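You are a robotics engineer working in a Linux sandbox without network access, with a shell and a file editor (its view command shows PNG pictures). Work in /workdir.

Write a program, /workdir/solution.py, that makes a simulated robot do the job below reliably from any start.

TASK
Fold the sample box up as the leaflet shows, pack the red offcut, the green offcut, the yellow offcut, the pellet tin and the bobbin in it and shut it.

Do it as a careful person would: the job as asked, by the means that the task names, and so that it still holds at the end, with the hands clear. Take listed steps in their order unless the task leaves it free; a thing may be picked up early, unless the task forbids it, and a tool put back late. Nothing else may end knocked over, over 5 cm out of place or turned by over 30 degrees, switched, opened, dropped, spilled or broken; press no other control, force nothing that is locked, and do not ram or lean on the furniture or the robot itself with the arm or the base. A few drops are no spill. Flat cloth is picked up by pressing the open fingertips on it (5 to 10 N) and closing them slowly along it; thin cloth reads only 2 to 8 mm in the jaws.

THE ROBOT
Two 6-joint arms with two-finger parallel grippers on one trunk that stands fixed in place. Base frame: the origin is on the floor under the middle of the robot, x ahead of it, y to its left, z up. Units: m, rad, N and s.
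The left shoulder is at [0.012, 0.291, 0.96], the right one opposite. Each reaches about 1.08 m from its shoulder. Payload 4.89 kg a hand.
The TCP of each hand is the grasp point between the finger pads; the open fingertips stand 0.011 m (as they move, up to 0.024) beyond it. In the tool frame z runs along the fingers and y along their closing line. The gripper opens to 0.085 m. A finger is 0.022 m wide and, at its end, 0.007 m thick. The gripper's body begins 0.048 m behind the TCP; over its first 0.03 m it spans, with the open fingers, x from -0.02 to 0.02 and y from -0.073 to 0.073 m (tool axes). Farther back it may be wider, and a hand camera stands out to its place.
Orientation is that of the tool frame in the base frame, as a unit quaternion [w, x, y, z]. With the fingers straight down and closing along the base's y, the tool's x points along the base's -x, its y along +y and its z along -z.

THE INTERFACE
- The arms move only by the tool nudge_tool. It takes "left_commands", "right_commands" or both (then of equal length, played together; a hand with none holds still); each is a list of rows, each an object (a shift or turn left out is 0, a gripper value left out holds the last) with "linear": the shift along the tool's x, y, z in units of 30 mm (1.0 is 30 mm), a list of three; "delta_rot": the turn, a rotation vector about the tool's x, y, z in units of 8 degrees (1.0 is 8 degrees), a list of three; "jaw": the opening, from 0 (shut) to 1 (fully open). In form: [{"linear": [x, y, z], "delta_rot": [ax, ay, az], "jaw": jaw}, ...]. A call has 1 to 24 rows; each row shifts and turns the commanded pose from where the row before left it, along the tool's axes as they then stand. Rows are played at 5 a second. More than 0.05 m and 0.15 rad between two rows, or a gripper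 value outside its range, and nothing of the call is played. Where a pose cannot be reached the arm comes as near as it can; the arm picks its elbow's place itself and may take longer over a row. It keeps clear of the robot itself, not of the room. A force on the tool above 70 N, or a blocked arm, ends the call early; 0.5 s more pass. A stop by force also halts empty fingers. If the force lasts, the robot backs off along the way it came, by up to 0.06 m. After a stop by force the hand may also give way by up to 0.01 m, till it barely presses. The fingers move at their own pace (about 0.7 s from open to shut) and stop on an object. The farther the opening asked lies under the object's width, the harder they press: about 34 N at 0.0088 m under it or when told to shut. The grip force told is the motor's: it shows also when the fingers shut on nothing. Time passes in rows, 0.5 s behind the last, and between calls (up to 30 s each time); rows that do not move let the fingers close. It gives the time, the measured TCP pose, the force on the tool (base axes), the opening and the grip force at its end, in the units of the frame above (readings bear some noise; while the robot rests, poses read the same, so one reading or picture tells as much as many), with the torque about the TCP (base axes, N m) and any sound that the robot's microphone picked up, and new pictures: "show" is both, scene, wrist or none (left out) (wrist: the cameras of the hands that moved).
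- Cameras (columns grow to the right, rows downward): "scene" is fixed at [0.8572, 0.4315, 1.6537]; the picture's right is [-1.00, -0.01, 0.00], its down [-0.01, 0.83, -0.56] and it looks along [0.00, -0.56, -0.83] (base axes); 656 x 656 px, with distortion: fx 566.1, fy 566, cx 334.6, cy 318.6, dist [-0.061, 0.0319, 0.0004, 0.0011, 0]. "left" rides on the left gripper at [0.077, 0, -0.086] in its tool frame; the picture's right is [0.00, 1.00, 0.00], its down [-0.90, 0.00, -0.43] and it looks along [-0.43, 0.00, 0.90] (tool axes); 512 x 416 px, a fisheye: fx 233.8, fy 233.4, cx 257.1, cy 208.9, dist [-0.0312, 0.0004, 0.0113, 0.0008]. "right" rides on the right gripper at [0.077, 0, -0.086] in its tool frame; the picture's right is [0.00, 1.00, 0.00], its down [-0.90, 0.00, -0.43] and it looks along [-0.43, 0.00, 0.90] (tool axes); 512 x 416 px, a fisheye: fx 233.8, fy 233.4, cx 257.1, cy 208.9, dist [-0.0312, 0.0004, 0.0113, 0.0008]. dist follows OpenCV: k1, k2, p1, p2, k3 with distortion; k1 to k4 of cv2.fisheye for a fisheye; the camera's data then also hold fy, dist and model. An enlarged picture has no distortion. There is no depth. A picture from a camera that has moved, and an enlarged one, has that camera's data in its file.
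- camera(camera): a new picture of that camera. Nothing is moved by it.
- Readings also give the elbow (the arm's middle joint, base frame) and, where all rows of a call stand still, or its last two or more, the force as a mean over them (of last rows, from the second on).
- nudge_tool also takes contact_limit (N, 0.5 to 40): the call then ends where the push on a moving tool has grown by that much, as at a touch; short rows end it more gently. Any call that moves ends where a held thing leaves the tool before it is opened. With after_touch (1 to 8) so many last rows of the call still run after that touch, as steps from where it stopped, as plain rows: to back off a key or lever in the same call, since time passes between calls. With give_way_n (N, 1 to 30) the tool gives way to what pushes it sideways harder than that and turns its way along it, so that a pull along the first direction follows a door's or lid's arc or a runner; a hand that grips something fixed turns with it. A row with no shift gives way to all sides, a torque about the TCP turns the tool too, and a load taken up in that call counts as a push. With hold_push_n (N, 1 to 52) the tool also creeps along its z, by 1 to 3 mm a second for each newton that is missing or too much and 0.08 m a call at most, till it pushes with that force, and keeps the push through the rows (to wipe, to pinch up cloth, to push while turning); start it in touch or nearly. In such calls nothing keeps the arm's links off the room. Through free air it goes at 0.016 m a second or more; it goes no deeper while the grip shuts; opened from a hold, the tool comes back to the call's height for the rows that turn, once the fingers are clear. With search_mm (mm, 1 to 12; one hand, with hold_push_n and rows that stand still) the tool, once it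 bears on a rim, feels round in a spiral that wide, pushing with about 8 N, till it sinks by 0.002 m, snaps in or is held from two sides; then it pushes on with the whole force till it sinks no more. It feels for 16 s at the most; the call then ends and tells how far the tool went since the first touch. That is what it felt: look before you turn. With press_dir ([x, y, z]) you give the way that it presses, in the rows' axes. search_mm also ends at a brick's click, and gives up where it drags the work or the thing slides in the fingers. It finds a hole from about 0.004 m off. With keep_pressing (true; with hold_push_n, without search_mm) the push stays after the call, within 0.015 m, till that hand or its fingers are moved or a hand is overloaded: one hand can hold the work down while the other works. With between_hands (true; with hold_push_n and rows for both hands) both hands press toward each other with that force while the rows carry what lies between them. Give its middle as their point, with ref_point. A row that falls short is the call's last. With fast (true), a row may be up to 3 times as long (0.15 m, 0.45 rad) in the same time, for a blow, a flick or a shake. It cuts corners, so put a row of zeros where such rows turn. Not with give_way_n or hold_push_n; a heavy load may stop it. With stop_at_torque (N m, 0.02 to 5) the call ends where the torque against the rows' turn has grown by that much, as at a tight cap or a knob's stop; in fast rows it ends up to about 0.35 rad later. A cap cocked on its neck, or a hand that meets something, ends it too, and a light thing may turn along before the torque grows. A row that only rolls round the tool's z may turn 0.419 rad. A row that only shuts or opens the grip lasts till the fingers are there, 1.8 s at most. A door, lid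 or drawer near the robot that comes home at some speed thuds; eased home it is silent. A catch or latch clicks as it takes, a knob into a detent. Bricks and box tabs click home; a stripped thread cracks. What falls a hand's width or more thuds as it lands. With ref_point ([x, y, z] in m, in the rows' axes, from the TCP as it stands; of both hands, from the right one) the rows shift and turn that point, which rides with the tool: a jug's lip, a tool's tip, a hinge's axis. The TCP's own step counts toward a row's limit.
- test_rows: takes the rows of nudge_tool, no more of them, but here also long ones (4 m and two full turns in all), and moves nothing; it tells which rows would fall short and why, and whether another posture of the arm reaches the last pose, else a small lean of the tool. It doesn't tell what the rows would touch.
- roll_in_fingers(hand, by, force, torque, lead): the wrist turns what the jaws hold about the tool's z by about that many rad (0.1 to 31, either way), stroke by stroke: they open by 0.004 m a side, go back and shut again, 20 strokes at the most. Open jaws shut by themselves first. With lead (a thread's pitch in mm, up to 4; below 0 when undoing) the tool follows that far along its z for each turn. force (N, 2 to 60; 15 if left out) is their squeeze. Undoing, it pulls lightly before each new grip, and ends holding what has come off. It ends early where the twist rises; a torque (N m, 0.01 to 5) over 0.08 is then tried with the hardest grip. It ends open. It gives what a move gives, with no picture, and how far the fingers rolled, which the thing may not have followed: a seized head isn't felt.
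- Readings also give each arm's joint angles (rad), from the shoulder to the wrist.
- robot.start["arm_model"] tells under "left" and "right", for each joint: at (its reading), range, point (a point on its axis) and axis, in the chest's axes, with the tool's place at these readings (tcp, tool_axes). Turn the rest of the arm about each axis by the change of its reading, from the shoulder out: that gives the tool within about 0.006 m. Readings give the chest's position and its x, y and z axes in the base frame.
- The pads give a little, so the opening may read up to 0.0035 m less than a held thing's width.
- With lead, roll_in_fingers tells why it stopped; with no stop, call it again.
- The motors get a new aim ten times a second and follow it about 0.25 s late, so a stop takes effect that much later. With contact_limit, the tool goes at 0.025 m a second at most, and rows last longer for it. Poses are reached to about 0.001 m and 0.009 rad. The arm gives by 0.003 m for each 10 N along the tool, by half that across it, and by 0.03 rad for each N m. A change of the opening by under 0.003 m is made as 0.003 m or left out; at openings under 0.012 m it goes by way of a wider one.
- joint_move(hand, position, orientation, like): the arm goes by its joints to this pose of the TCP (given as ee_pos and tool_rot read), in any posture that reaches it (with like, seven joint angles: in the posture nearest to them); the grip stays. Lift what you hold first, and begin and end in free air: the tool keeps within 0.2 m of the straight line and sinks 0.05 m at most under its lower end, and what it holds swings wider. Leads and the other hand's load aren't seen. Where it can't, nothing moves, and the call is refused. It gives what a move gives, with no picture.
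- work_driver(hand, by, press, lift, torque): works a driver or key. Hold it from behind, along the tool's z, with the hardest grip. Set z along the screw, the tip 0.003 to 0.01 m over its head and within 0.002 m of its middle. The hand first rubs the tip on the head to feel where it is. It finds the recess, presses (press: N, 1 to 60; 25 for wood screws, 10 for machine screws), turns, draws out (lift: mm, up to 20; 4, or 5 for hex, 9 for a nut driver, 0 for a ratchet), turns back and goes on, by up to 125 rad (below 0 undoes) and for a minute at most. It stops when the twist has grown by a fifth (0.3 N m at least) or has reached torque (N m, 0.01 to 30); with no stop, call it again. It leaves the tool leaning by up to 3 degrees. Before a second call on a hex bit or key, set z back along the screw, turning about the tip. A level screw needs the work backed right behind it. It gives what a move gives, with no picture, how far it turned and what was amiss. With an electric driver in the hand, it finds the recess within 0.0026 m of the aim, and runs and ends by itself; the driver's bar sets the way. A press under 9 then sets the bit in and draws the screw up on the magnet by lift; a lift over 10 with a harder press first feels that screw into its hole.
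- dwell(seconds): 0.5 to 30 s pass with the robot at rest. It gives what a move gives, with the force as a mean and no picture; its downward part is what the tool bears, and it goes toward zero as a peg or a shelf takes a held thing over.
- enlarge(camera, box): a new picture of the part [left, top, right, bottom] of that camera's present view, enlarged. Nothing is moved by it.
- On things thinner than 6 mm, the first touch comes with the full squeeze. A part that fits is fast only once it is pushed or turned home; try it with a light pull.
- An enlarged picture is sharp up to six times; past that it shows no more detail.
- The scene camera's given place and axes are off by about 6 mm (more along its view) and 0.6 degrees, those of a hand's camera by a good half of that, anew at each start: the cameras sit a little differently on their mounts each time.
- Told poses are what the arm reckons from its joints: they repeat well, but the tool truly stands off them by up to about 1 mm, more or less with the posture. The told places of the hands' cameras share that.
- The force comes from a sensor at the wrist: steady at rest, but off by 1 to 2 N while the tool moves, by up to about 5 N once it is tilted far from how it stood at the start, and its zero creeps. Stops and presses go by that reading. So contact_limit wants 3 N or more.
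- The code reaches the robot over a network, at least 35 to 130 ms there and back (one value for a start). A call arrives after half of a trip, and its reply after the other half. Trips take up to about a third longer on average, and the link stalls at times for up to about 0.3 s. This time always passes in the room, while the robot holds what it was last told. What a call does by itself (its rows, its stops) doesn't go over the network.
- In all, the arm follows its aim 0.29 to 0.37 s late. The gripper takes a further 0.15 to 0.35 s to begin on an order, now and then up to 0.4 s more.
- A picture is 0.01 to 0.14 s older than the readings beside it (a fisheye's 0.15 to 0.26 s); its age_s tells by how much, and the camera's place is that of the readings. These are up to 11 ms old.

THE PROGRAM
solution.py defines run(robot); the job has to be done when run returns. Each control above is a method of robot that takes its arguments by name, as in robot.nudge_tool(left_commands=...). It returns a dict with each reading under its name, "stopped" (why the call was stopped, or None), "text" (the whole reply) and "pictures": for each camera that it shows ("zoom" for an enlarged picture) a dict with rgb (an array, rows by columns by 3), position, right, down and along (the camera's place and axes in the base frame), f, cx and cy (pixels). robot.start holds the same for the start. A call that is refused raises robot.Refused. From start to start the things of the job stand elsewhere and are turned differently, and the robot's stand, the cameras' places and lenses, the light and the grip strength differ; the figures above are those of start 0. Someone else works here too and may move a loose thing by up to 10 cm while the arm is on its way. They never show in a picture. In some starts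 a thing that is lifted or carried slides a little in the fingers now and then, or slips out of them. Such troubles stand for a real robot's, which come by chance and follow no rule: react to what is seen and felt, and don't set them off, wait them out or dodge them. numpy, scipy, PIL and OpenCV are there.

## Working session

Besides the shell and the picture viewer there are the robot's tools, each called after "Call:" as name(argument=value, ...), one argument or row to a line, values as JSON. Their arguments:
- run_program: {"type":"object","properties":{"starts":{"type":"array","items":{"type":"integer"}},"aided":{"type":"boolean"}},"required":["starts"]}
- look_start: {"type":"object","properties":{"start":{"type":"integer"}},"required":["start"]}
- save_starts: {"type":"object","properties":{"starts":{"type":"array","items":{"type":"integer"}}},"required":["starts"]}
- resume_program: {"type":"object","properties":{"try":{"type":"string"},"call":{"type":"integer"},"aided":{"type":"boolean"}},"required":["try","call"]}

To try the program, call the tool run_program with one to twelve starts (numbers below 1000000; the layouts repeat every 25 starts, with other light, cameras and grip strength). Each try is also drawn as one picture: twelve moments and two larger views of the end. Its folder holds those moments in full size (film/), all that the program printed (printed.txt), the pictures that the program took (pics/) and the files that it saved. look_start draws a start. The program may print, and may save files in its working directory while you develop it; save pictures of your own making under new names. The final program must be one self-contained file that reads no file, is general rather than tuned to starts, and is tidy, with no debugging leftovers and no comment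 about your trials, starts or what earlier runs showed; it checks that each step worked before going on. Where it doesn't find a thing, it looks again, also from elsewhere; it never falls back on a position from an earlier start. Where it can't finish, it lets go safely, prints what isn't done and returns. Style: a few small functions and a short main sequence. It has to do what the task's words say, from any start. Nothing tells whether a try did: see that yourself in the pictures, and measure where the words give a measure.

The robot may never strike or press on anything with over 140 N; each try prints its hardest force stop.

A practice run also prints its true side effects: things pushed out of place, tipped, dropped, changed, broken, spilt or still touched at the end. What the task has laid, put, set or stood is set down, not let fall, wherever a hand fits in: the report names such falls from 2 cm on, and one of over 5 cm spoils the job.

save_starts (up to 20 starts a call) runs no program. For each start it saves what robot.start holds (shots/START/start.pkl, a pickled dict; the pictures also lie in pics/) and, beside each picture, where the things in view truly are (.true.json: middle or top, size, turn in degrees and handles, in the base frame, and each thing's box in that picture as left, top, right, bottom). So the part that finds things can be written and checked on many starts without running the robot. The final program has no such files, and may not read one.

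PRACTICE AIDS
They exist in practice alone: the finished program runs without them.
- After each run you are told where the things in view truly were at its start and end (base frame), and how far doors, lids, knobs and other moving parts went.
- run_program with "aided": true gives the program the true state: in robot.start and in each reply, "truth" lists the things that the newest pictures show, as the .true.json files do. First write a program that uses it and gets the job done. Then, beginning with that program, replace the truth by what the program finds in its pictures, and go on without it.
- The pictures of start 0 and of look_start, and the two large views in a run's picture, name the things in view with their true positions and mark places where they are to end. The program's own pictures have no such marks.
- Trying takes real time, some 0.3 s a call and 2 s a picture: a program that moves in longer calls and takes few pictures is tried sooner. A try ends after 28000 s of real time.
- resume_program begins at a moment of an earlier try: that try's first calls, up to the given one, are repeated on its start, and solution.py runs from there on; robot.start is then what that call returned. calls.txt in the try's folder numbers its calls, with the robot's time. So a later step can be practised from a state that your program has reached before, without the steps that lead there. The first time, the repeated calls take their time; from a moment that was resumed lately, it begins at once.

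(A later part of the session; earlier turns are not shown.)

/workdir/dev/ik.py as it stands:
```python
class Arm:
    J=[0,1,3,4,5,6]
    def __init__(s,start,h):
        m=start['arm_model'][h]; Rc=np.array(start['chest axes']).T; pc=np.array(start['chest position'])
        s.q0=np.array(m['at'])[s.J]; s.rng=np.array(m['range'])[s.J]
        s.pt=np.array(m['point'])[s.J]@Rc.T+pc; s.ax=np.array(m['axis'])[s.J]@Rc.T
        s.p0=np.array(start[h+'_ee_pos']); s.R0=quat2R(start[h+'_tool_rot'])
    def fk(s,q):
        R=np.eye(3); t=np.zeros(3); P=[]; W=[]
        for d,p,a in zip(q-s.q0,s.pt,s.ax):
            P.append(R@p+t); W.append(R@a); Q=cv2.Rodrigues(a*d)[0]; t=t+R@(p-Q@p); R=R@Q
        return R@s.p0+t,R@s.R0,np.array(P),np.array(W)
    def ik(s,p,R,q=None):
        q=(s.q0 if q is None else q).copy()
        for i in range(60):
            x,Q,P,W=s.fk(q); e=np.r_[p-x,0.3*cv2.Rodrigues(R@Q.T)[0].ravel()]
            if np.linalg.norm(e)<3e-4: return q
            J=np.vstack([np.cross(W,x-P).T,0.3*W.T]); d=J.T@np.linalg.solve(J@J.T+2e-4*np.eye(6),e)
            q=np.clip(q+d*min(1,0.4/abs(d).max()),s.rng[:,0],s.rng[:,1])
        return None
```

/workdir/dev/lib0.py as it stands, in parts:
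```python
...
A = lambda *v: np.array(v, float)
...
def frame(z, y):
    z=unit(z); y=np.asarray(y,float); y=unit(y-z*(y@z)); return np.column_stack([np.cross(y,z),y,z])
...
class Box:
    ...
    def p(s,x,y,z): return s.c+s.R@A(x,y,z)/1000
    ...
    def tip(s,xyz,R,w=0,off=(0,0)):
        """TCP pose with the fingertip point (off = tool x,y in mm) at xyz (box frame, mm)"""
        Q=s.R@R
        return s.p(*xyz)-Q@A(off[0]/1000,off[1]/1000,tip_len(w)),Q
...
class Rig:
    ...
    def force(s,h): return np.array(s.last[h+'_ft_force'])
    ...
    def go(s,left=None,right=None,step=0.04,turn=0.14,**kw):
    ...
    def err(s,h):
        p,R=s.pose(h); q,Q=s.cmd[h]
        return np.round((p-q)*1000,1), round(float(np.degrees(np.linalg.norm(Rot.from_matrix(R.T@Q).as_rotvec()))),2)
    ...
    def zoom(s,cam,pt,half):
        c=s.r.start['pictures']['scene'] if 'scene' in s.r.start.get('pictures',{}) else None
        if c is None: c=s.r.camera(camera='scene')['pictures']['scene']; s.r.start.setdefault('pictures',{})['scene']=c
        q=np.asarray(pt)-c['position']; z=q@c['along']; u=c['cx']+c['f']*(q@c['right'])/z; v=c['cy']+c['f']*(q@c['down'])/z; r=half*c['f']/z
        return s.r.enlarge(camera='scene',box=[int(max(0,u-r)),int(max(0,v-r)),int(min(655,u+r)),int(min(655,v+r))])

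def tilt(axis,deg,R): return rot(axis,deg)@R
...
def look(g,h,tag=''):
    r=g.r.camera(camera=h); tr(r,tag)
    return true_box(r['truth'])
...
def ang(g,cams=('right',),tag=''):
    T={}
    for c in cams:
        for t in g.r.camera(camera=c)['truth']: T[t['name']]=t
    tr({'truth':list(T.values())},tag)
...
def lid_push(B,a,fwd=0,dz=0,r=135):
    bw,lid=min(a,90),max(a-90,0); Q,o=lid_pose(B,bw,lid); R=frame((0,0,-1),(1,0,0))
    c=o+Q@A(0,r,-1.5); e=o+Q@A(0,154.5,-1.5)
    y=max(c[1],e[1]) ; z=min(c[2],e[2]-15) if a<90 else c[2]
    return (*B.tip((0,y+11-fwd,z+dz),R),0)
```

Call:
resume_program(
  try="048_start6",
  call=212,
  aided=true,
)

```text
start 6: the program ran to its end; ended at 439 s after 66 calls; force stops 0; side effects: none; picture: runs/052_start6/film.png
truly, at the start (base frame, m): sample box middle [0.72, -0.067, 0.741], turned 6.0 degrees; red offcut middle [0.86, -0.315, 0.752], turned 91.0 degrees; sample box inside top [0.72, -0.065, 0.743], turned 6.0 degrees; green offcut middle [0.988, -0.199, 0.752], turned -66.0 degrees; yellow offcut middle [0.872, -0.437, 0.752], turned -87.0 degrees; pellet tin middle [1.072, -0.335, 0.755], turned 130.0 degrees; bobbin middle [0.903, 0.484, 0.755], turned 98.0 degrees; sample box left lid wing middle [0.591, 0.13, 0.741], turned to 0.0 degrees (shut 90.0, open 0.0); sample box left back ear middle [0.593, 0.025, 0.741], turned to 0.0 degrees (shut 90.0, open 0.0); sample box lid middle [0.697, 0.139, 0.741], turned to 0.0 degrees (shut 90.0, open 0.0); sample box back wall middle [0.708, 0.039, 0.741], turned to -0.0 degrees (shut 90.0, open 0.0); sample box inner wall middle [0.738, -0.227, 0.741], turned to -0.0 degrees (shut 90.0, open 0.0); sample box left side middle [0.605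, -0.08, 0.741], turned to 0.0 degrees (shut 90.0, open 0.0); sample box lid flap middle [0.686, 0.235, 0.741], turned to 0.0 degrees (shut 90.0, open 0.0); sample box left front ear middle [0.617, -0.187, 0.741], turned to -0.0 degrees (shut 90.0, open 0.0); sample box wall top middle [0.735, -0.2, 0.741], turned to -0.0 degrees (shut 90.0, open 0.0)
truly, at the end (base frame, m): sample box middle [0.728, -0.069, 0.741], turned 5.0 degrees; red offcut middle [0.699, -0.025, 0.755], turned -174.0 degrees; sample box inside top [0.728, -0.068, 0.743], turned 5.0 degrees; green offcut middle [0.703, -0.065, 0.755], turned 6.0 degrees; yellow offcut middle [0.706, -0.107, 0.755], turned 5.0 degrees; pellet tin middle [0.783, -0.094, 0.758], turned 132.0 degrees; bobbin middle [0.779, -0.032, 0.758], turned 98.0 degrees; sample box right back ear middle [0.785, 0.012, 0.766], turned to 94.2 degrees (shut 90.0, open 0.0); sample box right side middle [0.819, -0.062, 0.766], turned to 90.6 degrees (shut 90.0, open 0.0); sample box wall top middle [0.735, -0.148, 0.79], turned to 94.4 degrees (shut 90.0, open 0.0); sample box right lid wing middle [0.797, 0.118, 0.826], turned to 98.3 degrees (shut 90.0, open 0.0); sample box back wall middle [0.72, 0.033, 0.755], turned to 32.4 degrees (shut 90.0, open 0.0); sample box inner wall middle [0.735, -0.144, 0.766], turned to 84.8 degrees (shut 90.0, open 0.0); sample box left back ear middle [0.658, 0.0, 0.765], turned to 97.2 degrees (shut 90.0, open 0.0); sample box front wall middle [0.735, -0.151, 0.766], turned to 89.5 degrees (shut 90.0, open 0.0); sample box lid middle [0.712, 0.118, 0.808], turned to -0.4 degrees (shut 90.0, open 0.0)
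truly, parts that move: sample box left lid wing turns from 90 (shut) to 0 (open) degrees: 0 at the start, 0 to 96 on the way, 96 at the end; sample box left back ear turns from 90 (shut) to 0 (open) degrees: 0 at the start, 0 to 97.3 on the way, 97.2 at the end; sample box lid turns from 90 (shut) to 0 (open) degrees: 0 at the start, -0.4 to 0 on the way, -0.4 at the end; sample box back wall turns from 90 (shut) to 0 (open) degrees: -0 at the start, -0 to 34.9 on the way, 32.4 at the end; sample box inner wall turns from 90 (shut) to 0 (open) degrees: -0 at the start, -0 to 84.8 on the way, 84.8 at the end; sample box left side turns from 90 (shut) to 0 (open) degrees: 0 at the start, 0 to 91.2 on the way, 91.2 at the end; sample box lid flap turns from 90 (shut) to 0 (open) degrees: 0 at the start, 0 to 98.6 on the way, 98.6 at the end; sample box left front ear turns from 90 (shut) to 0 (open) degrees: -0 at the start, -0 to 89.6 on the way, 89.6 at the end
    box[0.73, -0.067, 0.741] y4.0 t0 bw=35 fw=90 iw=85 lbe=97 lf=99 ls=91 rbe=97 rs=91 wt=94
red offcut 0 0
red offcut grip 0.0241 26.6 [0.5 0.3 0.3]
  weight [ 0.6  0.3 -1.2]
[('sam', [-0.0, -1.0, 1.0], 4.0, 0), ('red', [-26.0, 44.0, 146.0], -176.0, 1)]
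  down [-0.4  0.  -0.5]
[('sam', [-0.0, -1.0, 1.0], 4.0, 0), ('red', [-26.0, 44.0, 15.0], -176.0, 0)]
green offcut 0 15
green offcut grip 0.0256 26.6 [ 0.3 -0.4  0.2]
  weight [ 0.1 -0.3 -3.1]
[('sam', [-0.0, -1.0, 1.0], 4.0, 0), ('red', [-26.0, 44.0, 15.0], -176.0, 0), ('gre', [-26.0, 4.0, 145.0], 4.0, 15)]
  down [ 0.5 -0.4 -2. ]
[('sam', [-0.0, -1.0, 1.0], 4.0, 0), ('red', [-26.0, 45.0, 15.0], -175.0, 0), ('gre', [-26.0, 1.0, 15.0], 4.0, 0)]
yellow offcut 0 0
yellow offcut grip 0.0241 27.2 [0.  0.1 0.3]
  weight [-0.4  0.  -1.8]
[('sam', [-0.0, -1.0, 1.0], 4.0, 0), ('red', [-26.0, 45.0, 15.0], -175.0, 0), ('gre', [-26.0, 1.0, 15.0], 4.0, 0), ('yel', [-26.0, -35.0, 145.0], 4.0, 1)]
  down [-0.7 -0.2 -1.3]
[('sam', [-0.0, -1.0, 1.0], 4.0, 0), ('red', [-26.0, 45.0, 15.0], -175.0, 0), ('gre', [-26.0, 5.0, 15.0], 6.0, 0), ('yel', [-26.0, -37.0, 15.0], 4.0, 0)]
pellet tin 30 0
pellet tin grip 0.0436 26.9 [-0.3  0.1 -0.2]
  weight [ 1.1  1.1 -0.7]
[('sam', [-0.0, -1.0, 1.0], 4.0, 0), ('red', [-26.0, 45.0, 15.0], -175.0, 0), ('gre', [-26.0, 5.0, 15.0], 6.0, 0), ('yel', [-26.0, -37.0, 15.0], 4.0, 0), ('pel', [52.0, -31.0, 149.0], 130.0, 0)]
  down [-1.1 -0.6  7.9]
[('sam', [-0.0, -1.0, 1.0], 4.0, 0), ('red', [-26.0, 45.0, 15.0], -175.0, 0), ('gre', [-26.0, 5.0, 15.0], 6.0, 0), ('yel', [-26.0, -37.0, 15.0], 4.0, 0), ('pel', [52.0, -31.0, 18.0], 131.0, 0)]
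bobbin 0 0
bobbin grip 0.0456 27.0 [0.7 0.  2.5]
  weight [ 0.3  0.6 -1.6]
[('sam', [-2.0, -3.0, 1.0], 5.0, 0), ('red', [-28.0, 43.0, 15.0], -174.0, 0), ('gre', [-27.0, 3.0, 15.0], 6.0, 0), ('yel', [-27.0, -39.0, 15.0], 5.0, 0), ('pel', [51.0, -32.0, 18.0], 132.0, 0), ('bob', [50.0, 31.0, 148.0], 98.0, 0)]
  down [ 0.8 -0.4 -0.8]
[('sam', [-2.0, -3.0, 1.0], 5.0, 0), ('red', [-28.0, 43.0, 15.0], -174.0, 0), ('gre', [-27.0, 3.0, 15.0], 6.0, 0), ('yel', [-27.0, -39.0, 15.0], 5.0, 0), ('pel', [51.0, -32.0, 18.0], 132.0, 0), ('bob', [51.0, 30.0, 18.0], 98.0, 0)]
```

```bash
cd /workdir; sed -n '/^def run/,$p' runs/049_start6/solution.py; cat runs/049_start6/printed.txt; tail -3 runs/052_start6/calls.txt
```

```text
def run(robot):
    g=Rig(robot); h='left'; g.jaw['right']=0
    B=look(g,h)
    def rep(t): print(t,np.round(B.R.T@(g.force(h)-f0),1),g.err(h)[0]); ang(g,(h,'right'))
    R=frame((0,0,-1),(1,0,0))
    g.go(left=[(*B.tip((-60,300,220),R),0),B.tip((0,300,110),R),lid_push(B,28)]); f0=g.force(h)
    g.go(left=[lid_push(B,a) for a in range(32,91,4)],step=0.02); rep(90)
    g.go(left=[lid_push(B,a,fwd=3) for a in range(94,111,4)],step=0.02); rep(110)
    lift_off(g,'right',0.07); RH=g.cmd['right'][1]
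    g.go(right=[B.tip((0,-140,80),B.R.T@RH),B.tip((0,-105,10),B.R.T@RH)]); g.go(right=[B.tip((0,-95,10),B.R.T@RH)]); rep('R')
    for seg in ((114,141),(144,161),(163,171),(173,178),(179,182)):
        g.go(left=[lid_push(B,a,fwd=4) for a in range(*seg,2)],step=0.02); rep(seg)
    for dz in (-5,-10): g.go(left=[lid_push(B,180,fwd=4,dz=dz)]*3,step=0.003); rep(dz)
    g.go(left=[lid_push(B,180,fwd=4,dz=60)],step=0.008); rep('rest'); g.zoom('scene',B.p(0,0,30),0.2)
    box[0.73, -0.066, 0.741] y4.0 t0 bw=35 fw=90 iw=85 lbe=97 lf=99 llw=96 ls=91 rbe=97 rs=91 wt=94
90 [-0.5  0.5  0.5] [-0.1 -0.5  0.4]
    box[0.73, -0.066, 0.741] y4.0 t0 bw=83 fw=90 iw=85 lf=99 lid=7 llw=96 ls=91 rlw=98 rs=91 wt=94
110 [-0.4  1.2  0.2] [-0.8 -0.5 -0.4]
    box[0.73, -0.066, 0.741] y4.0 t0 bw=91 fw=90 iw=85 lf=99 lid=20 llw=96 ls=91 rlw=98 rs=91 wt=94
OFF right (array([-1.4,  0.9, -9.4]), 0.49) 
R [ 0.1 -0.   0.2] [-0.3 -0.9 -0.7]
    box[0.741, -0.208, 0.741] y5.0 t0 bw=57 iw=85 lbe=97 lf=98 lid=8 ls=91 rbe=97 rs=91 wt=94
(114, 141) [-0.4  3.   7. ] [ 0.3 -0.5  3.9]
    box[0.743, -0.247, 0.741] y4.0 t0 bw=39 lbe=97 lf=98 lid=38 llw=96 ls=91 rbe=97 rlw=98 rs=91
OFF left (array([ 0.7, -0.2, 12.3]), 1.04) 
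(144, 161) [-3.5  6.8 22.8] [ 0.7 -0.2 12.3]
    box[0.745, -0.273, 0.783] y4.0 t31 bw=30 lbe=96 lf=98 lid=76 llw=96 ls=91 rbe=97 rlw=98 rs=91
OFF left (array([ 0.9, -0.5, 33.5]), 2.65) 
(163, 171) [-12.3  13.8  59. ] [ 0.9 -0.5 33.5]
    box[0.745, -0.273, 0.783] y4.0 t31 bw=30 lbe=96 lf=98 lid=78 llw=96 ls=91 rbe=97 rlw=98 rs=91
STOP stopped in row 3 (left hand): the force on the tool passed its limit at 79 N (the readings are from after the stop); the commanded pose is now the measured one
(173, 178) [-0.7  1.7  5.6] [0. 0. 0.]
    box[0.746, -0.274, 0.783] y4.0 t30 bw=30 lbe=96 lf=98 lid=78 llw=96 ls=91 rbe=97 rlw=98 rs=91
STOP stopped in row 4 (left hand): the force on the tool passed its limit at 80 N (the readings are from after the stop); the commanded pose is now the measured one
(179, 182) [-0.3  2.   5.1] [0. 0. 0.]
    box[0.747, -0.274, 0.783] y4.0 t31 bw=31 lbe=96 lf=98 lid=78 llw=96 ls=91 rbe=96 rlw=98 rs=91
STOP stopped in row 15 (left hand): the force on the tool passed its limit at 75 N (the readings are from after the stop); the commanded pose is now the measured one
-5 [1.1 1.6 5.4] [0. 0. 0.]
    box[0.748, -0.275, 0.783] y4.0 t31 bw=31 lbe=96 lf=98 lid=78 llw=96 ls=91 rbe=96 rlw=98 rs=91
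STOP stopped in row 15 (left hand): the force on the tool passed its limit at 75 N (the readings are from after the stop); the commanded pose is now the measured one
-10 [0.5 1.2 4.4] [0. 0. 0.]
    box[0.749, -0.275, 0.783] y3.0 t31 bw=31 lbe=96 lf=98 lid=77 llw=96 ls=91 rbe=96 rlw=98 rs=91
rest [1.7 1.2 4.3] [0.6 0.2 0.5]
    box[0.748, -0.275, 0.783] y5.0 t31 bw=31 lbe=96 lf=98 lid=78 llw=96 ls=91 rbe=96 rlw=98 rs=91
276 438.9 s camera
277 439.1 s camera
278 439.2 s enlarge
```

```bash
cd /workdir; cat > dev/e17.py <<'E'
def run(robot):
    g=Rig(robot); h='left'
    B=look(g,h); f0=A(0,0,0)
    def rep(t):
        print(t,np.round(B.R.T@(g.force(h)-f0),1),g.err(h)[0],np.round(g.force('right')-f1,1)); ang(g,(h,'right'))
        if np.linalg.norm(g.force(h))>35: raise SystemExit
    R=frame((0,0,-1),(1,0,0)); RH=tilt((1,0,0),25,frame((0,0,-1),(-1,0,0)))
    g.go(left=[(*B.tip((0,100,230),R),0),B.tip((0,300,220),R),B.tip((0,300,130),R),lid_push(B,28)]); 
    g.go(right=[(*B.tip((0,-130,100),RH,0.085),1),B.tip((0,-110,15),RH,0.085),B.tip((0,-97,15),RH,0.085)]); f0=g.force(h); f1=g.force('right')
    g.go(left=[lid_push(B,a) for a in range(32,91,4)],step=0.02); rep(90)
    g.go(left=[lid_push(B,a,fwd=3) for a in range(94,111,4)],step=0.02); rep(110)
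    for seg in ((114,141),(144,161),(163,171),(173,178),(179,182)):
        g.go(left=[lid_push(B,a,fwd=4) for a in range(*seg,2)],step=0.02); rep(seg)
    for dz in (-5,-10): g.go(left=[lid_push(B,180,fwd=4,dz=dz)]*3,step=0.003); rep(dz)
    g.go(left=[lid_push(B,180,fwd=4,dz=60)],step=0.008); rep('rest'); g.zoom('scene',B.p(0,0,30),0.2)
E
cat dev/lib0.py dev/ik.py dev/e17.py > solution.py
```

```text
(no output)
```

Call:
resume_program(
  try="052_start6",
  call=276,
  aided=true,
)

```text
start 6: the program ran to its end; ended at 472 s after 35 calls; force stops 0; side effects: lot box lid is still touched; picture: runs/053_start6/film.png
truly, at the start (base frame, m): sample box middle [0.72, -0.067, 0.741], turned 6.0 degrees; red offcut middle [0.86, -0.315, 0.752], turned 91.0 degrees; sample box inside top [0.72, -0.065, 0.743], turned 6.0 degrees; green offcut middle [0.988, -0.199, 0.752], turned -66.0 degrees; yellow offcut middle [0.872, -0.437, 0.752], turned -87.0 degrees; pellet tin middle [1.072, -0.335, 0.755], turned 130.0 degrees; bobbin middle [0.903, 0.484, 0.755], turned 98.0 degrees; sample box left lid wing middle [0.591, 0.13, 0.741], turned to 0.0 degrees (shut 90.0, open 0.0); sample box left back ear middle [0.593, 0.025, 0.741], turned to 0.0 degrees (shut 90.0, open 0.0); sample box lid middle [0.697, 0.139, 0.741], turned to 0.0 degrees (shut 90.0, open 0.0); sample box back wall middle [0.708, 0.039, 0.741], turned to -0.0 degrees (shut 90.0, open 0.0); sample box inner wall middle [0.738, -0.227, 0.741], turned to -0.0 degrees (shut 90.0, open 0.0); sample box left side middle [0.605, -0.08, 0.741], turned to 0.0 degrees (shut 90.0, open 0.0); sample box lid flap middle [0.686, 0.235, 0.741], turned to 0.0 degrees (shut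 90.0, open 0.0); sample box left front ear middle [0.617, -0.187, 0.741], turned to -0.0 degrees (shut 90.0, open 0.0); sample box wall top middle [0.735, -0.2, 0.741], turned to -0.0 degrees (shut 90.0, open 0.0)
truly, at the end (base frame, m): sample box middle [0.728, -0.07, 0.741], turned 5.0 degrees; bobbin middle [0.779, -0.032, 0.758], turned 99.0 degrees; sample box front wall middle [0.735, -0.151, 0.766], turned to 89.5 degrees (shut 90.0, open 0.0); sample box inner wall middle [0.734, -0.144, 0.766], turned to 84.8 degrees (shut 90.0, open 0.0); sample box wall top middle [0.735, -0.148, 0.79], turned to 94.3 degrees (shut 90.0, open 0.0); sample box lid flap middle [0.733, -0.129, 0.832], turned to 98.4 degrees (shut 90.0, open 0.0); sample box lid middle [0.726, -0.054, 0.821], turned to 71.6 degrees (shut 90.0, open 0.0); sample box right lid wing middle [0.811, -0.057, 0.805], turned to 98.2 degrees (shut 90.0, open 0.0); sample box left lid wing middle [0.643, -0.072, 0.805], turned to 96.0 degrees (shut 90.0, open 0.0); sample box left side middle [0.637, -0.078, 0.766], turned to 91.2 degrees (shut 90.0, open 0.0); sample box right side middle [0.819, -0.062, 0.766], turned to 90.6 degrees (shut 90.0, open 0.0); sample box back wall middle [0.72, 0.014, 0.766], turned to 85.0 degrees (shut 90.0, open 0.0); sample box left back ear middle [0.658, 0.001, 0.765], turned to 92.8 degrees (shut 90.0, open 0.0); sample box right back ear middle [0.785, 0.013, 0.766], turned to 92.1 degrees (shut 90.0, open 0.0)
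truly, parts that move: sample box left lid wing turns from 90 (shut) to 0 (open) degrees: 0 at the start, 0 to 96 on the way, 96 at the end; sample box left back ear turns from 90 (shut) to 0 (open) degrees: 0 at the start, 0 to 97.3 on the way, 92.8 at the end; sample box lid turns from 90 (shut) to 0 (open) degrees: 0 at the start, -0.5 to 92 on the way, 71.6 at the end; sample box back wall turns from 90 (shut) to 0 (open) degrees: -0 at the start, -0 to 85 on the way, 85 at the end; sample box inner wall turns from 90 (shut) to 0 (open) degrees: -0 at the start, -0 to 84.8 on the way, 84.8 at the end; sample box left side turns from 90 (shut) to 0 (open) degrees: 0 at the start, 0 to 91.2 on the way, 91.2 at the end; sample box lid flap turns from 90 (shut) to 0 (open) degrees: 0 at the start, 0 to 98.9 on the way, 98.4 at the end; sample box left front ear turns from 90 (shut) to 0 (open) degrees: -0 at the start, -0 to -0 on the way, -0 at the end
    box[0.728, -0.07, 0.741] y5.0 t0 bw=32 fw=90 iw=85 lbe=97 rbe=94 rlw=98 rs=91 wt=94
90 [1.  0.3 0.6] [0.6 0.8 0.2] [ 0.  -0.1  0.1]
    box[0.728, -0.07, 0.741] y5.0 t0 fw=90 iw=85 lf=99 lid=7 llw=96 ls=91 rlw=98 rs=91 wt=94
110 [0.4 0.7 0.2] [-0.4  0.2 -0.3] [ 0.  -0.1  0.1]
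    box[0.728, -0.07, 0.741] y5.0 t0 fw=90 iw=85 lf=99 lid=20 llw=96 ls=91 rlw=98 rs=91 wt=94
(114, 141) [-0.5  0.2  1.6] [-0.1  0.4  0.5] [-0.4  0.1  0.3]
    box[0.728, -0.07, 0.741] y5.0 t0 fw=90 iw=85 lf=99 lid=50 llw=96 ls=91 rlw=98 rs=91 wt=94
(144, 161) [0.7 0.2 0.8] [-0.3 -0.1  0.8] [0.1 0.3 0.4]
    box[0.728, -0.07, 0.741] y5.0 t0 fw=90 iw=85 lf=99 lid=69 llw=96 ls=91 rlw=98 rs=91 wt=94
(163, 171) [-0.1  0.1  1.1] [-0.3 -0.1  0.7] [-0.2  0.   0. ]
    box[0.728, -0.07, 0.741] y5.0 t0 fw=90 iw=85 lf=98 lid=78 llw=96 ls=91 rlw=98 rs=91 wt=94
(173, 178) [ 0.2 -0.7  0.9] [-0.2  0.6  0.4] [ 0.  -0.1  0.3]
    box[0.728, -0.07, 0.741] y5.0 t0 fw=90 iw=85 lf=98 lid=86 llw=96 ls=91 rlw=98 rs=91 wt=94
(179, 182) [ 0.5 -0.5  1. ] [-0.3  0.6  0.6] [ 0.1 -0.1  0.2]
    box[0.728, -0.07, 0.741] y5.0 t0 fw=90 iw=85 lf=98 lid=90 llw=96 ls=91 rlw=98 rs=91 wt=94
-5 [ 0.6 -0.4  1.3] [-0.2  0.7  0.5] [0.1 0.3 0.4]
    box[0.728, -0.07, 0.741] y5.0 t0 fw=90 iw=85 lf=98 lid=92 llw=96 ls=91 rlw=98 rs=91 wt=94
-10 [-0.9  0.5  7.6] [-0.4  0.7  4.1] [0.2 0.1 0.5]
    box[0.728, -0.07, 0.741] y5.0 t0 fw=90 iw=85 lf=98 lid=92 llw=96 ls=91 rlw=98 rs=91 wt=94
rest [ 0.7 -0.1  0.3] [-0.5  0.5  0.3] [ 0.   0.2 -0.1]
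    box[0.728, -0.07, 0.741] y5.0 t0 fw=90 iw=85 lf=98 lid=72 llw=96 ls=91 rlw=98 rs=91 wt=94
```

```bash
cd /workdir; tail -12 runs/053_start6/calls.txt; cat > dev/e18.py <<'E'
def run(robot):
    g=Rig(robot); h='left'; g.jaw['left']=0
    B=look(g,h); f0=A(0,0,0); f1=g.force('right')
    def rep(t):
        T={t['name'][11:]:t['now'] for c in ('left','right','scene') for t in g.r.camera(camera=c)['truth'] if 'now' in t}
        print(t,np.round(B.R.T@(g.force(h)-f0),1),g.err(h)[0],np.round(g.force('right')-f1,1),{k:T.get(k) for k in ('back wall','lid','lid flap','left lid wing','left back ear')})
        if np.linalg.norm(g.force(h))>35: raise SystemExit
    for fwd in (8,12,16): g.go(left=[lid_push(B,180,fwd=fwd,dz=-10)]*3,step=0.003); rep(fwd)
    g.go(left=[lid_push(B,180,fwd=16,dz=-16)]*3,step=0.003); rep('down');  g.zoom('scene',B.p(0,0,30),0.2)
    g.go(left=[lid_push(B,180,fwd=16,dz=20)],step=0.006); rep('rest')
E
cat dev/lib0.py dev/ik.py dev/e18.py > solution.py
```

```text
300 465.4 s camera
301 466.8 s nudge_tool
302 466.9 s camera
303 467.0 s camera
304 468.6 s nudge_tool
305 468.7 s camera
306 468.8 s camera
307 471.4 s nudge_tool
308 471.5 s camera
309 471.6 s camera
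310 471.7 s camera
311 471.8 s enlarge
```

Call:
resume_program(
  try="053_start6",
  call=304,
  aided=true,
)

```text
start 6: the program ran to its end; ended at 479 s after 23 calls; force stops 0; side effects: lot box front is still touched; lot box lid is still touched; picture: runs/054_start6/film.png
truly, at the start (base frame, m): sample box middle [0.72, -0.067, 0.741], turned 6.0 degrees; red offcut middle [0.86, -0.315, 0.752], turned 91.0 degrees; sample box inside top [0.72, -0.065, 0.743], turned 6.0 degrees; green offcut middle [0.988, -0.199, 0.752], turned -66.0 degrees; yellow offcut middle [0.872, -0.437, 0.752], turned -87.0 degrees; pellet tin middle [1.072, -0.335, 0.755], turned 130.0 degrees; bobbin middle [0.903, 0.484, 0.755], turned 98.0 degrees; sample box left lid wing middle [0.591, 0.13, 0.741], turned to 0.0 degrees (shut 90.0, open 0.0); sample box left back ear middle [0.593, 0.025, 0.741], turned to 0.0 degrees (shut 90.0, open 0.0); sample box lid middle [0.697, 0.139, 0.741], turned to 0.0 degrees (shut 90.0, open 0.0); sample box back wall middle [0.708, 0.039, 0.741], turned to -0.0 degrees (shut 90.0, open 0.0); sample box inner wall middle [0.738, -0.227, 0.741], turned to -0.0 degrees (shut 90.0, open 0.0); sample box left side middle [0.605, -0.08, 0.741], turned to 0.0 degrees (shut 90.0, open 0.0); sample box lid flap middle [0.686, 0.235, 0.741], turned to 0.0 degrees (shut 90.0, open 0.0); sample box left front ear middle [0.617, -0.187, 0.741], turned to -0.0 degrees (shut 90.0, open 0.0); sample box wall top middle [0.735, -0.2, 0.741], turned to -0.0 degrees (shut 90.0, open 0.0)
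truly, at the end (base frame, m): sample box middle [0.729, -0.074, 0.741], turned 5.0 degrees; sample box front wall middle [0.736, -0.156, 0.766], turned to 89.5 degrees (shut 90.0, open 0.0); sample box inner wall middle [0.736, -0.149, 0.766], turned to 84.8 degrees (shut 90.0, open 0.0); sample box wall top middle [0.736, -0.152, 0.79], turned to 94.3 degrees (shut 90.0, open 0.0); sample box lid flap middle [0.735, -0.142, 0.787], turned to 98.5 degrees (shut 90.0, open 0.0); sample box lid middle [0.729, -0.067, 0.799], turned to 85.8 degrees (shut 90.0, open 0.0); sample box left lid wing middle [0.644, -0.08, 0.781], turned to 96.3 degrees (shut 90.0, open 0.0); sample box right lid wing middle [0.813, -0.065, 0.781], turned to 98.2 degrees (shut 90.0, open 0.0); sample box left side middle [0.639, -0.082, 0.766], turned to 91.1 degrees (shut 90.0, open 0.0); sample box right side middle [0.82, -0.066, 0.766], turned to 90.6 degrees (shut 90.0, open 0.0); sample box back wall middle [0.722, 0.008, 0.766], turned to 87.9 degrees (shut 90.0, open 0.0)
truly, parts that move: sample box left lid wing turns from 90 (shut) to 0 (open) degrees: 0 at the start, 0 to 96.3 on the way, 96.3 at the end; sample box left back ear turns from 90 (shut) to 0 (open) degrees: 0 at the start, 0 to 97.2 on the way, 97.2 at the end; sample box lid turns from 90 (shut) to 0 (open) degrees: 0 at the start, -0.5 to 92.1 on the way, 85.8 at the end; sample box back wall turns from 90 (shut) to 0 (open) degrees: -0 at the start, -0 to 91.2 on the way, 87.9 at the end; sample box inner wall turns from 90 (shut) to 0 (open) degrees: -0 at the start, -0 to 84.8 on the way, 84.8 at the end; sample box left side turns from 90 (shut) to 0 (open) degrees: 0 at the start, 0 to 91.2 on the way,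 91.1 at the end; sample box lid flap turns from 90 (shut) to 0 (open) degrees: 0 at the start, 0 to 104.6 on the way, 98.5 at the end; sample box left front ear turns from 90 (shut) to 0 (open) degrees: -0 at the start, -0 to -0 on the way, -0 at the end
    box[0.728, -0.07, 0.741] y5.0 t0 fw=90 iw=85 lf=98 lid=92 llw=96 ls=91 rlw=98 rs=91 wt=94
8 [-2.6  5.8 13.2] [0.8 1.2 3.3] [-0.1 -0.3 -0.5] {'back wall': 90.9, 'lid': 92.1, 'lid flap': 104.1, 'left lid wing': 96.0, 'left back ear': None}
12 [-2.6  9.  12.2] [1.4 2.  3.2] [ 0.8 -3.3  0.1] {'back wall': 90.9, 'lid': 92.1, 'lid flap': None, 'left lid wing': 96.0, 'left back ear': None}
16 [-0.1 12.  12.6] [1.6 3.4 3.1] [ 0.1 -6.4  0. ] {'back wall': 91.0, 'lid': 92.0, 'lid flap': None, 'left lid wing': 96.1, 'left back ear': None}
OFF left (array([1.6, 3.1, 8.9]), 0.73) 
down [-3.  14.8 23.5] [1.6 3.1 8.9] [ 0.7 -6.7 -1.3] {'back wall': 91.2, 'lid': 91.8, 'lid flap': 104.6, 'left lid wing': 96.2, 'left back ear': None}
rest [-0.2 -0.2 -0.1] [-0.3 -0.1 -3.7] [ 0.7 -1.6  0.2] {'back wall': 87.9, 'lid': 85.8, 'lid flap': 98.5, 'left lid wing': 96.3, 'left back ear': None}
```

View /workdir/pics/tops.png

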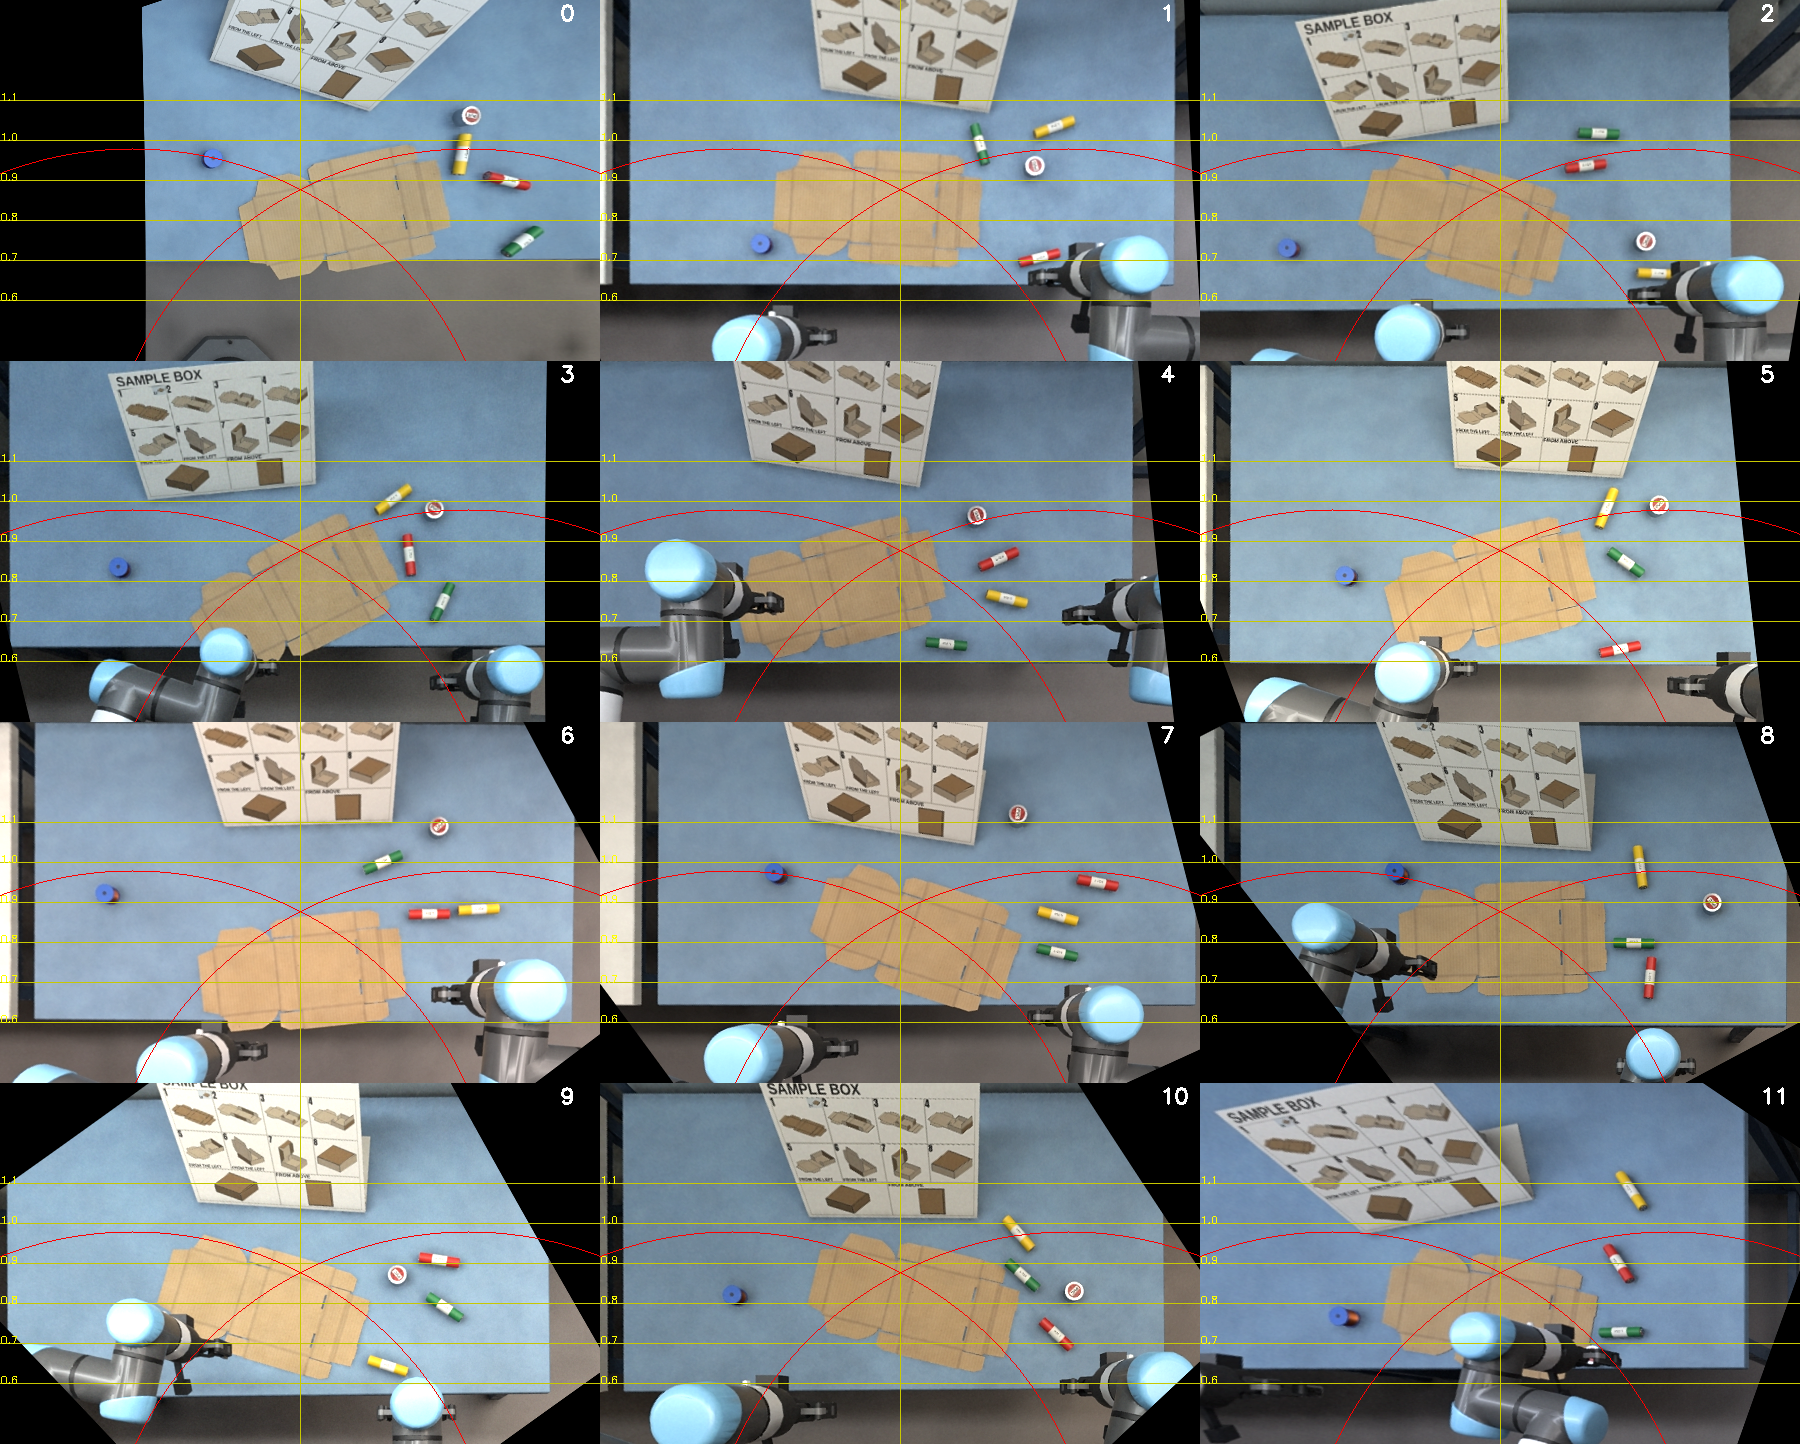

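```bash
cd /workdir; python3 - <<'E'
import cv2,numpy as np
ims=[cv2.imread(f'shots/{s}/pics/000_{h}.png') for s,h in ((0,'left'),(3,'left'),(5,'left'),(8,'left'),(9,'right'),(11,'left'))]
cv2.imwrite('pics/sheet.png',np.vstack([np.hstack(ims[:3]),np.hstack(ims[3:])]))
E
ls runs/030_start6/pics | head -50 | tr '\n' ' '; ls runs/052_start6/pics | tr '\n' ' '; cat runs/052_start6/pics/*_right.json | head -c 900; sed -n '/^def run/,$p' runs/004_start6/solution.py | head -30
```

```text
000_left.json 000_left.png 000_right.json 000_right.png 000_scene.json 000_scene.png 014_right.json 014_right.png 016_right.json 016_right.png 028_right.json 028_right.png 030_right.json 030_right.png 034_right.json 034_right.png 036_right.json 036_right.png 040_right.json 040_right.png 042_right.json 042_right.png 052_left.json 052_left.png 054_left.json 054_left.png 058_left.json 058_left.png 060_left.json 060_left.png 066_right.json 066_right.png 261_right.json 261_right.png 264_right.json 264_right.png 272_right.json 272_right.png 277_right.json 277_right.png 285_right.json 285_right.png 290_right.json 290_right.png 298_right.json 298_right.png 303_right.json 303_right.png 310_right.json 310_right.png 316_right.json 316_right.png 324_left.json 324_left.png 330_left.json 330_left.png 331_scene.json 331_scene.png 332_zoom.json 332_zoom.png {"position": [0.7394, -0.2071, 0.8136], "right": [-0.9975, -0.0708, -0.0075], "down": [-0.0507, 0.6321, 0.7732], "along": [-0.0501, 0.7716, -0.6341], "f": 233.8, "cx": 257.1, "cy": 208.9, "fy": 233.4, "dist": [-0.0312, 0.0004, 0.0113, 0.0008], "model": "fisheye", "age_s": 0.227}{"position": [0.6611, -0.1701, 1.0195], "right": [-0.0701, 0.9976, 0.0037], "down": [0.902, 0.0619, 0.4273], "along": [0.426, 0.0333, -0.9041], "f": 233.8, "cx": 257.1, "cy": 208.9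, "fy": 233.4, "dist": [-0.0312, 0.0004, 0.0113, 0.0008], "model": "fisheye", "age_s": 0.238}{"position": [0.6247, -0.0297, 0.9875], "right": [-0.0759, 0.9971, 0.0057], "down": [0.9036, 0.0664, 0.4234], "along": [0.4217, 0.0372, -0.9059], "f": 233.8, "cx": 257.1, "cy": 208.9, "fy": 233.4, "dist": [-0.0312, 0.0004, 0.0113, 0.0008], "model": "fisheye", "age_s": 0.249}{"position": [0.6246, -0.0301, 0.9872], "right": [-0.0743, 0.9972, 0.0023def run(robot):
    g=Rig(robot)
    c=robot.start['pictures']['scene']; print({k:v for k,v in c.items() if k!='rgb'})
    P=A(0.62,-0.12,1.2)
    g.go(left=[(A(0.5,0.45,1.1),DOWN)], right=[(P,frame((0,1,0),(-1,0,0)))]); g.st(); print(g.last['text'])
    for j in (1,0.5,0.0):
        g.go(right=[(*g.cmd['right'],j)]); g.st(); print(g.last['right_grip_width'])
        g.zoom('scene',P+A(0,-0.07,0),0.12)
    g.go(right=[(P,frame((0,1,0),(0,0,-1)))]); g.st()
    g.zoom('scene',P+A(0,-0.1,0),0.16)
    for k in range(6):
        g.go(right=[(g.cmd['right'][0]+A(0.03,0,0)*(-1)**k,g.cmd['right'][1])]); g.st()
    print(robot.test_rows(right_commands=[{'linear':[0,0,30]}])['text'])
```

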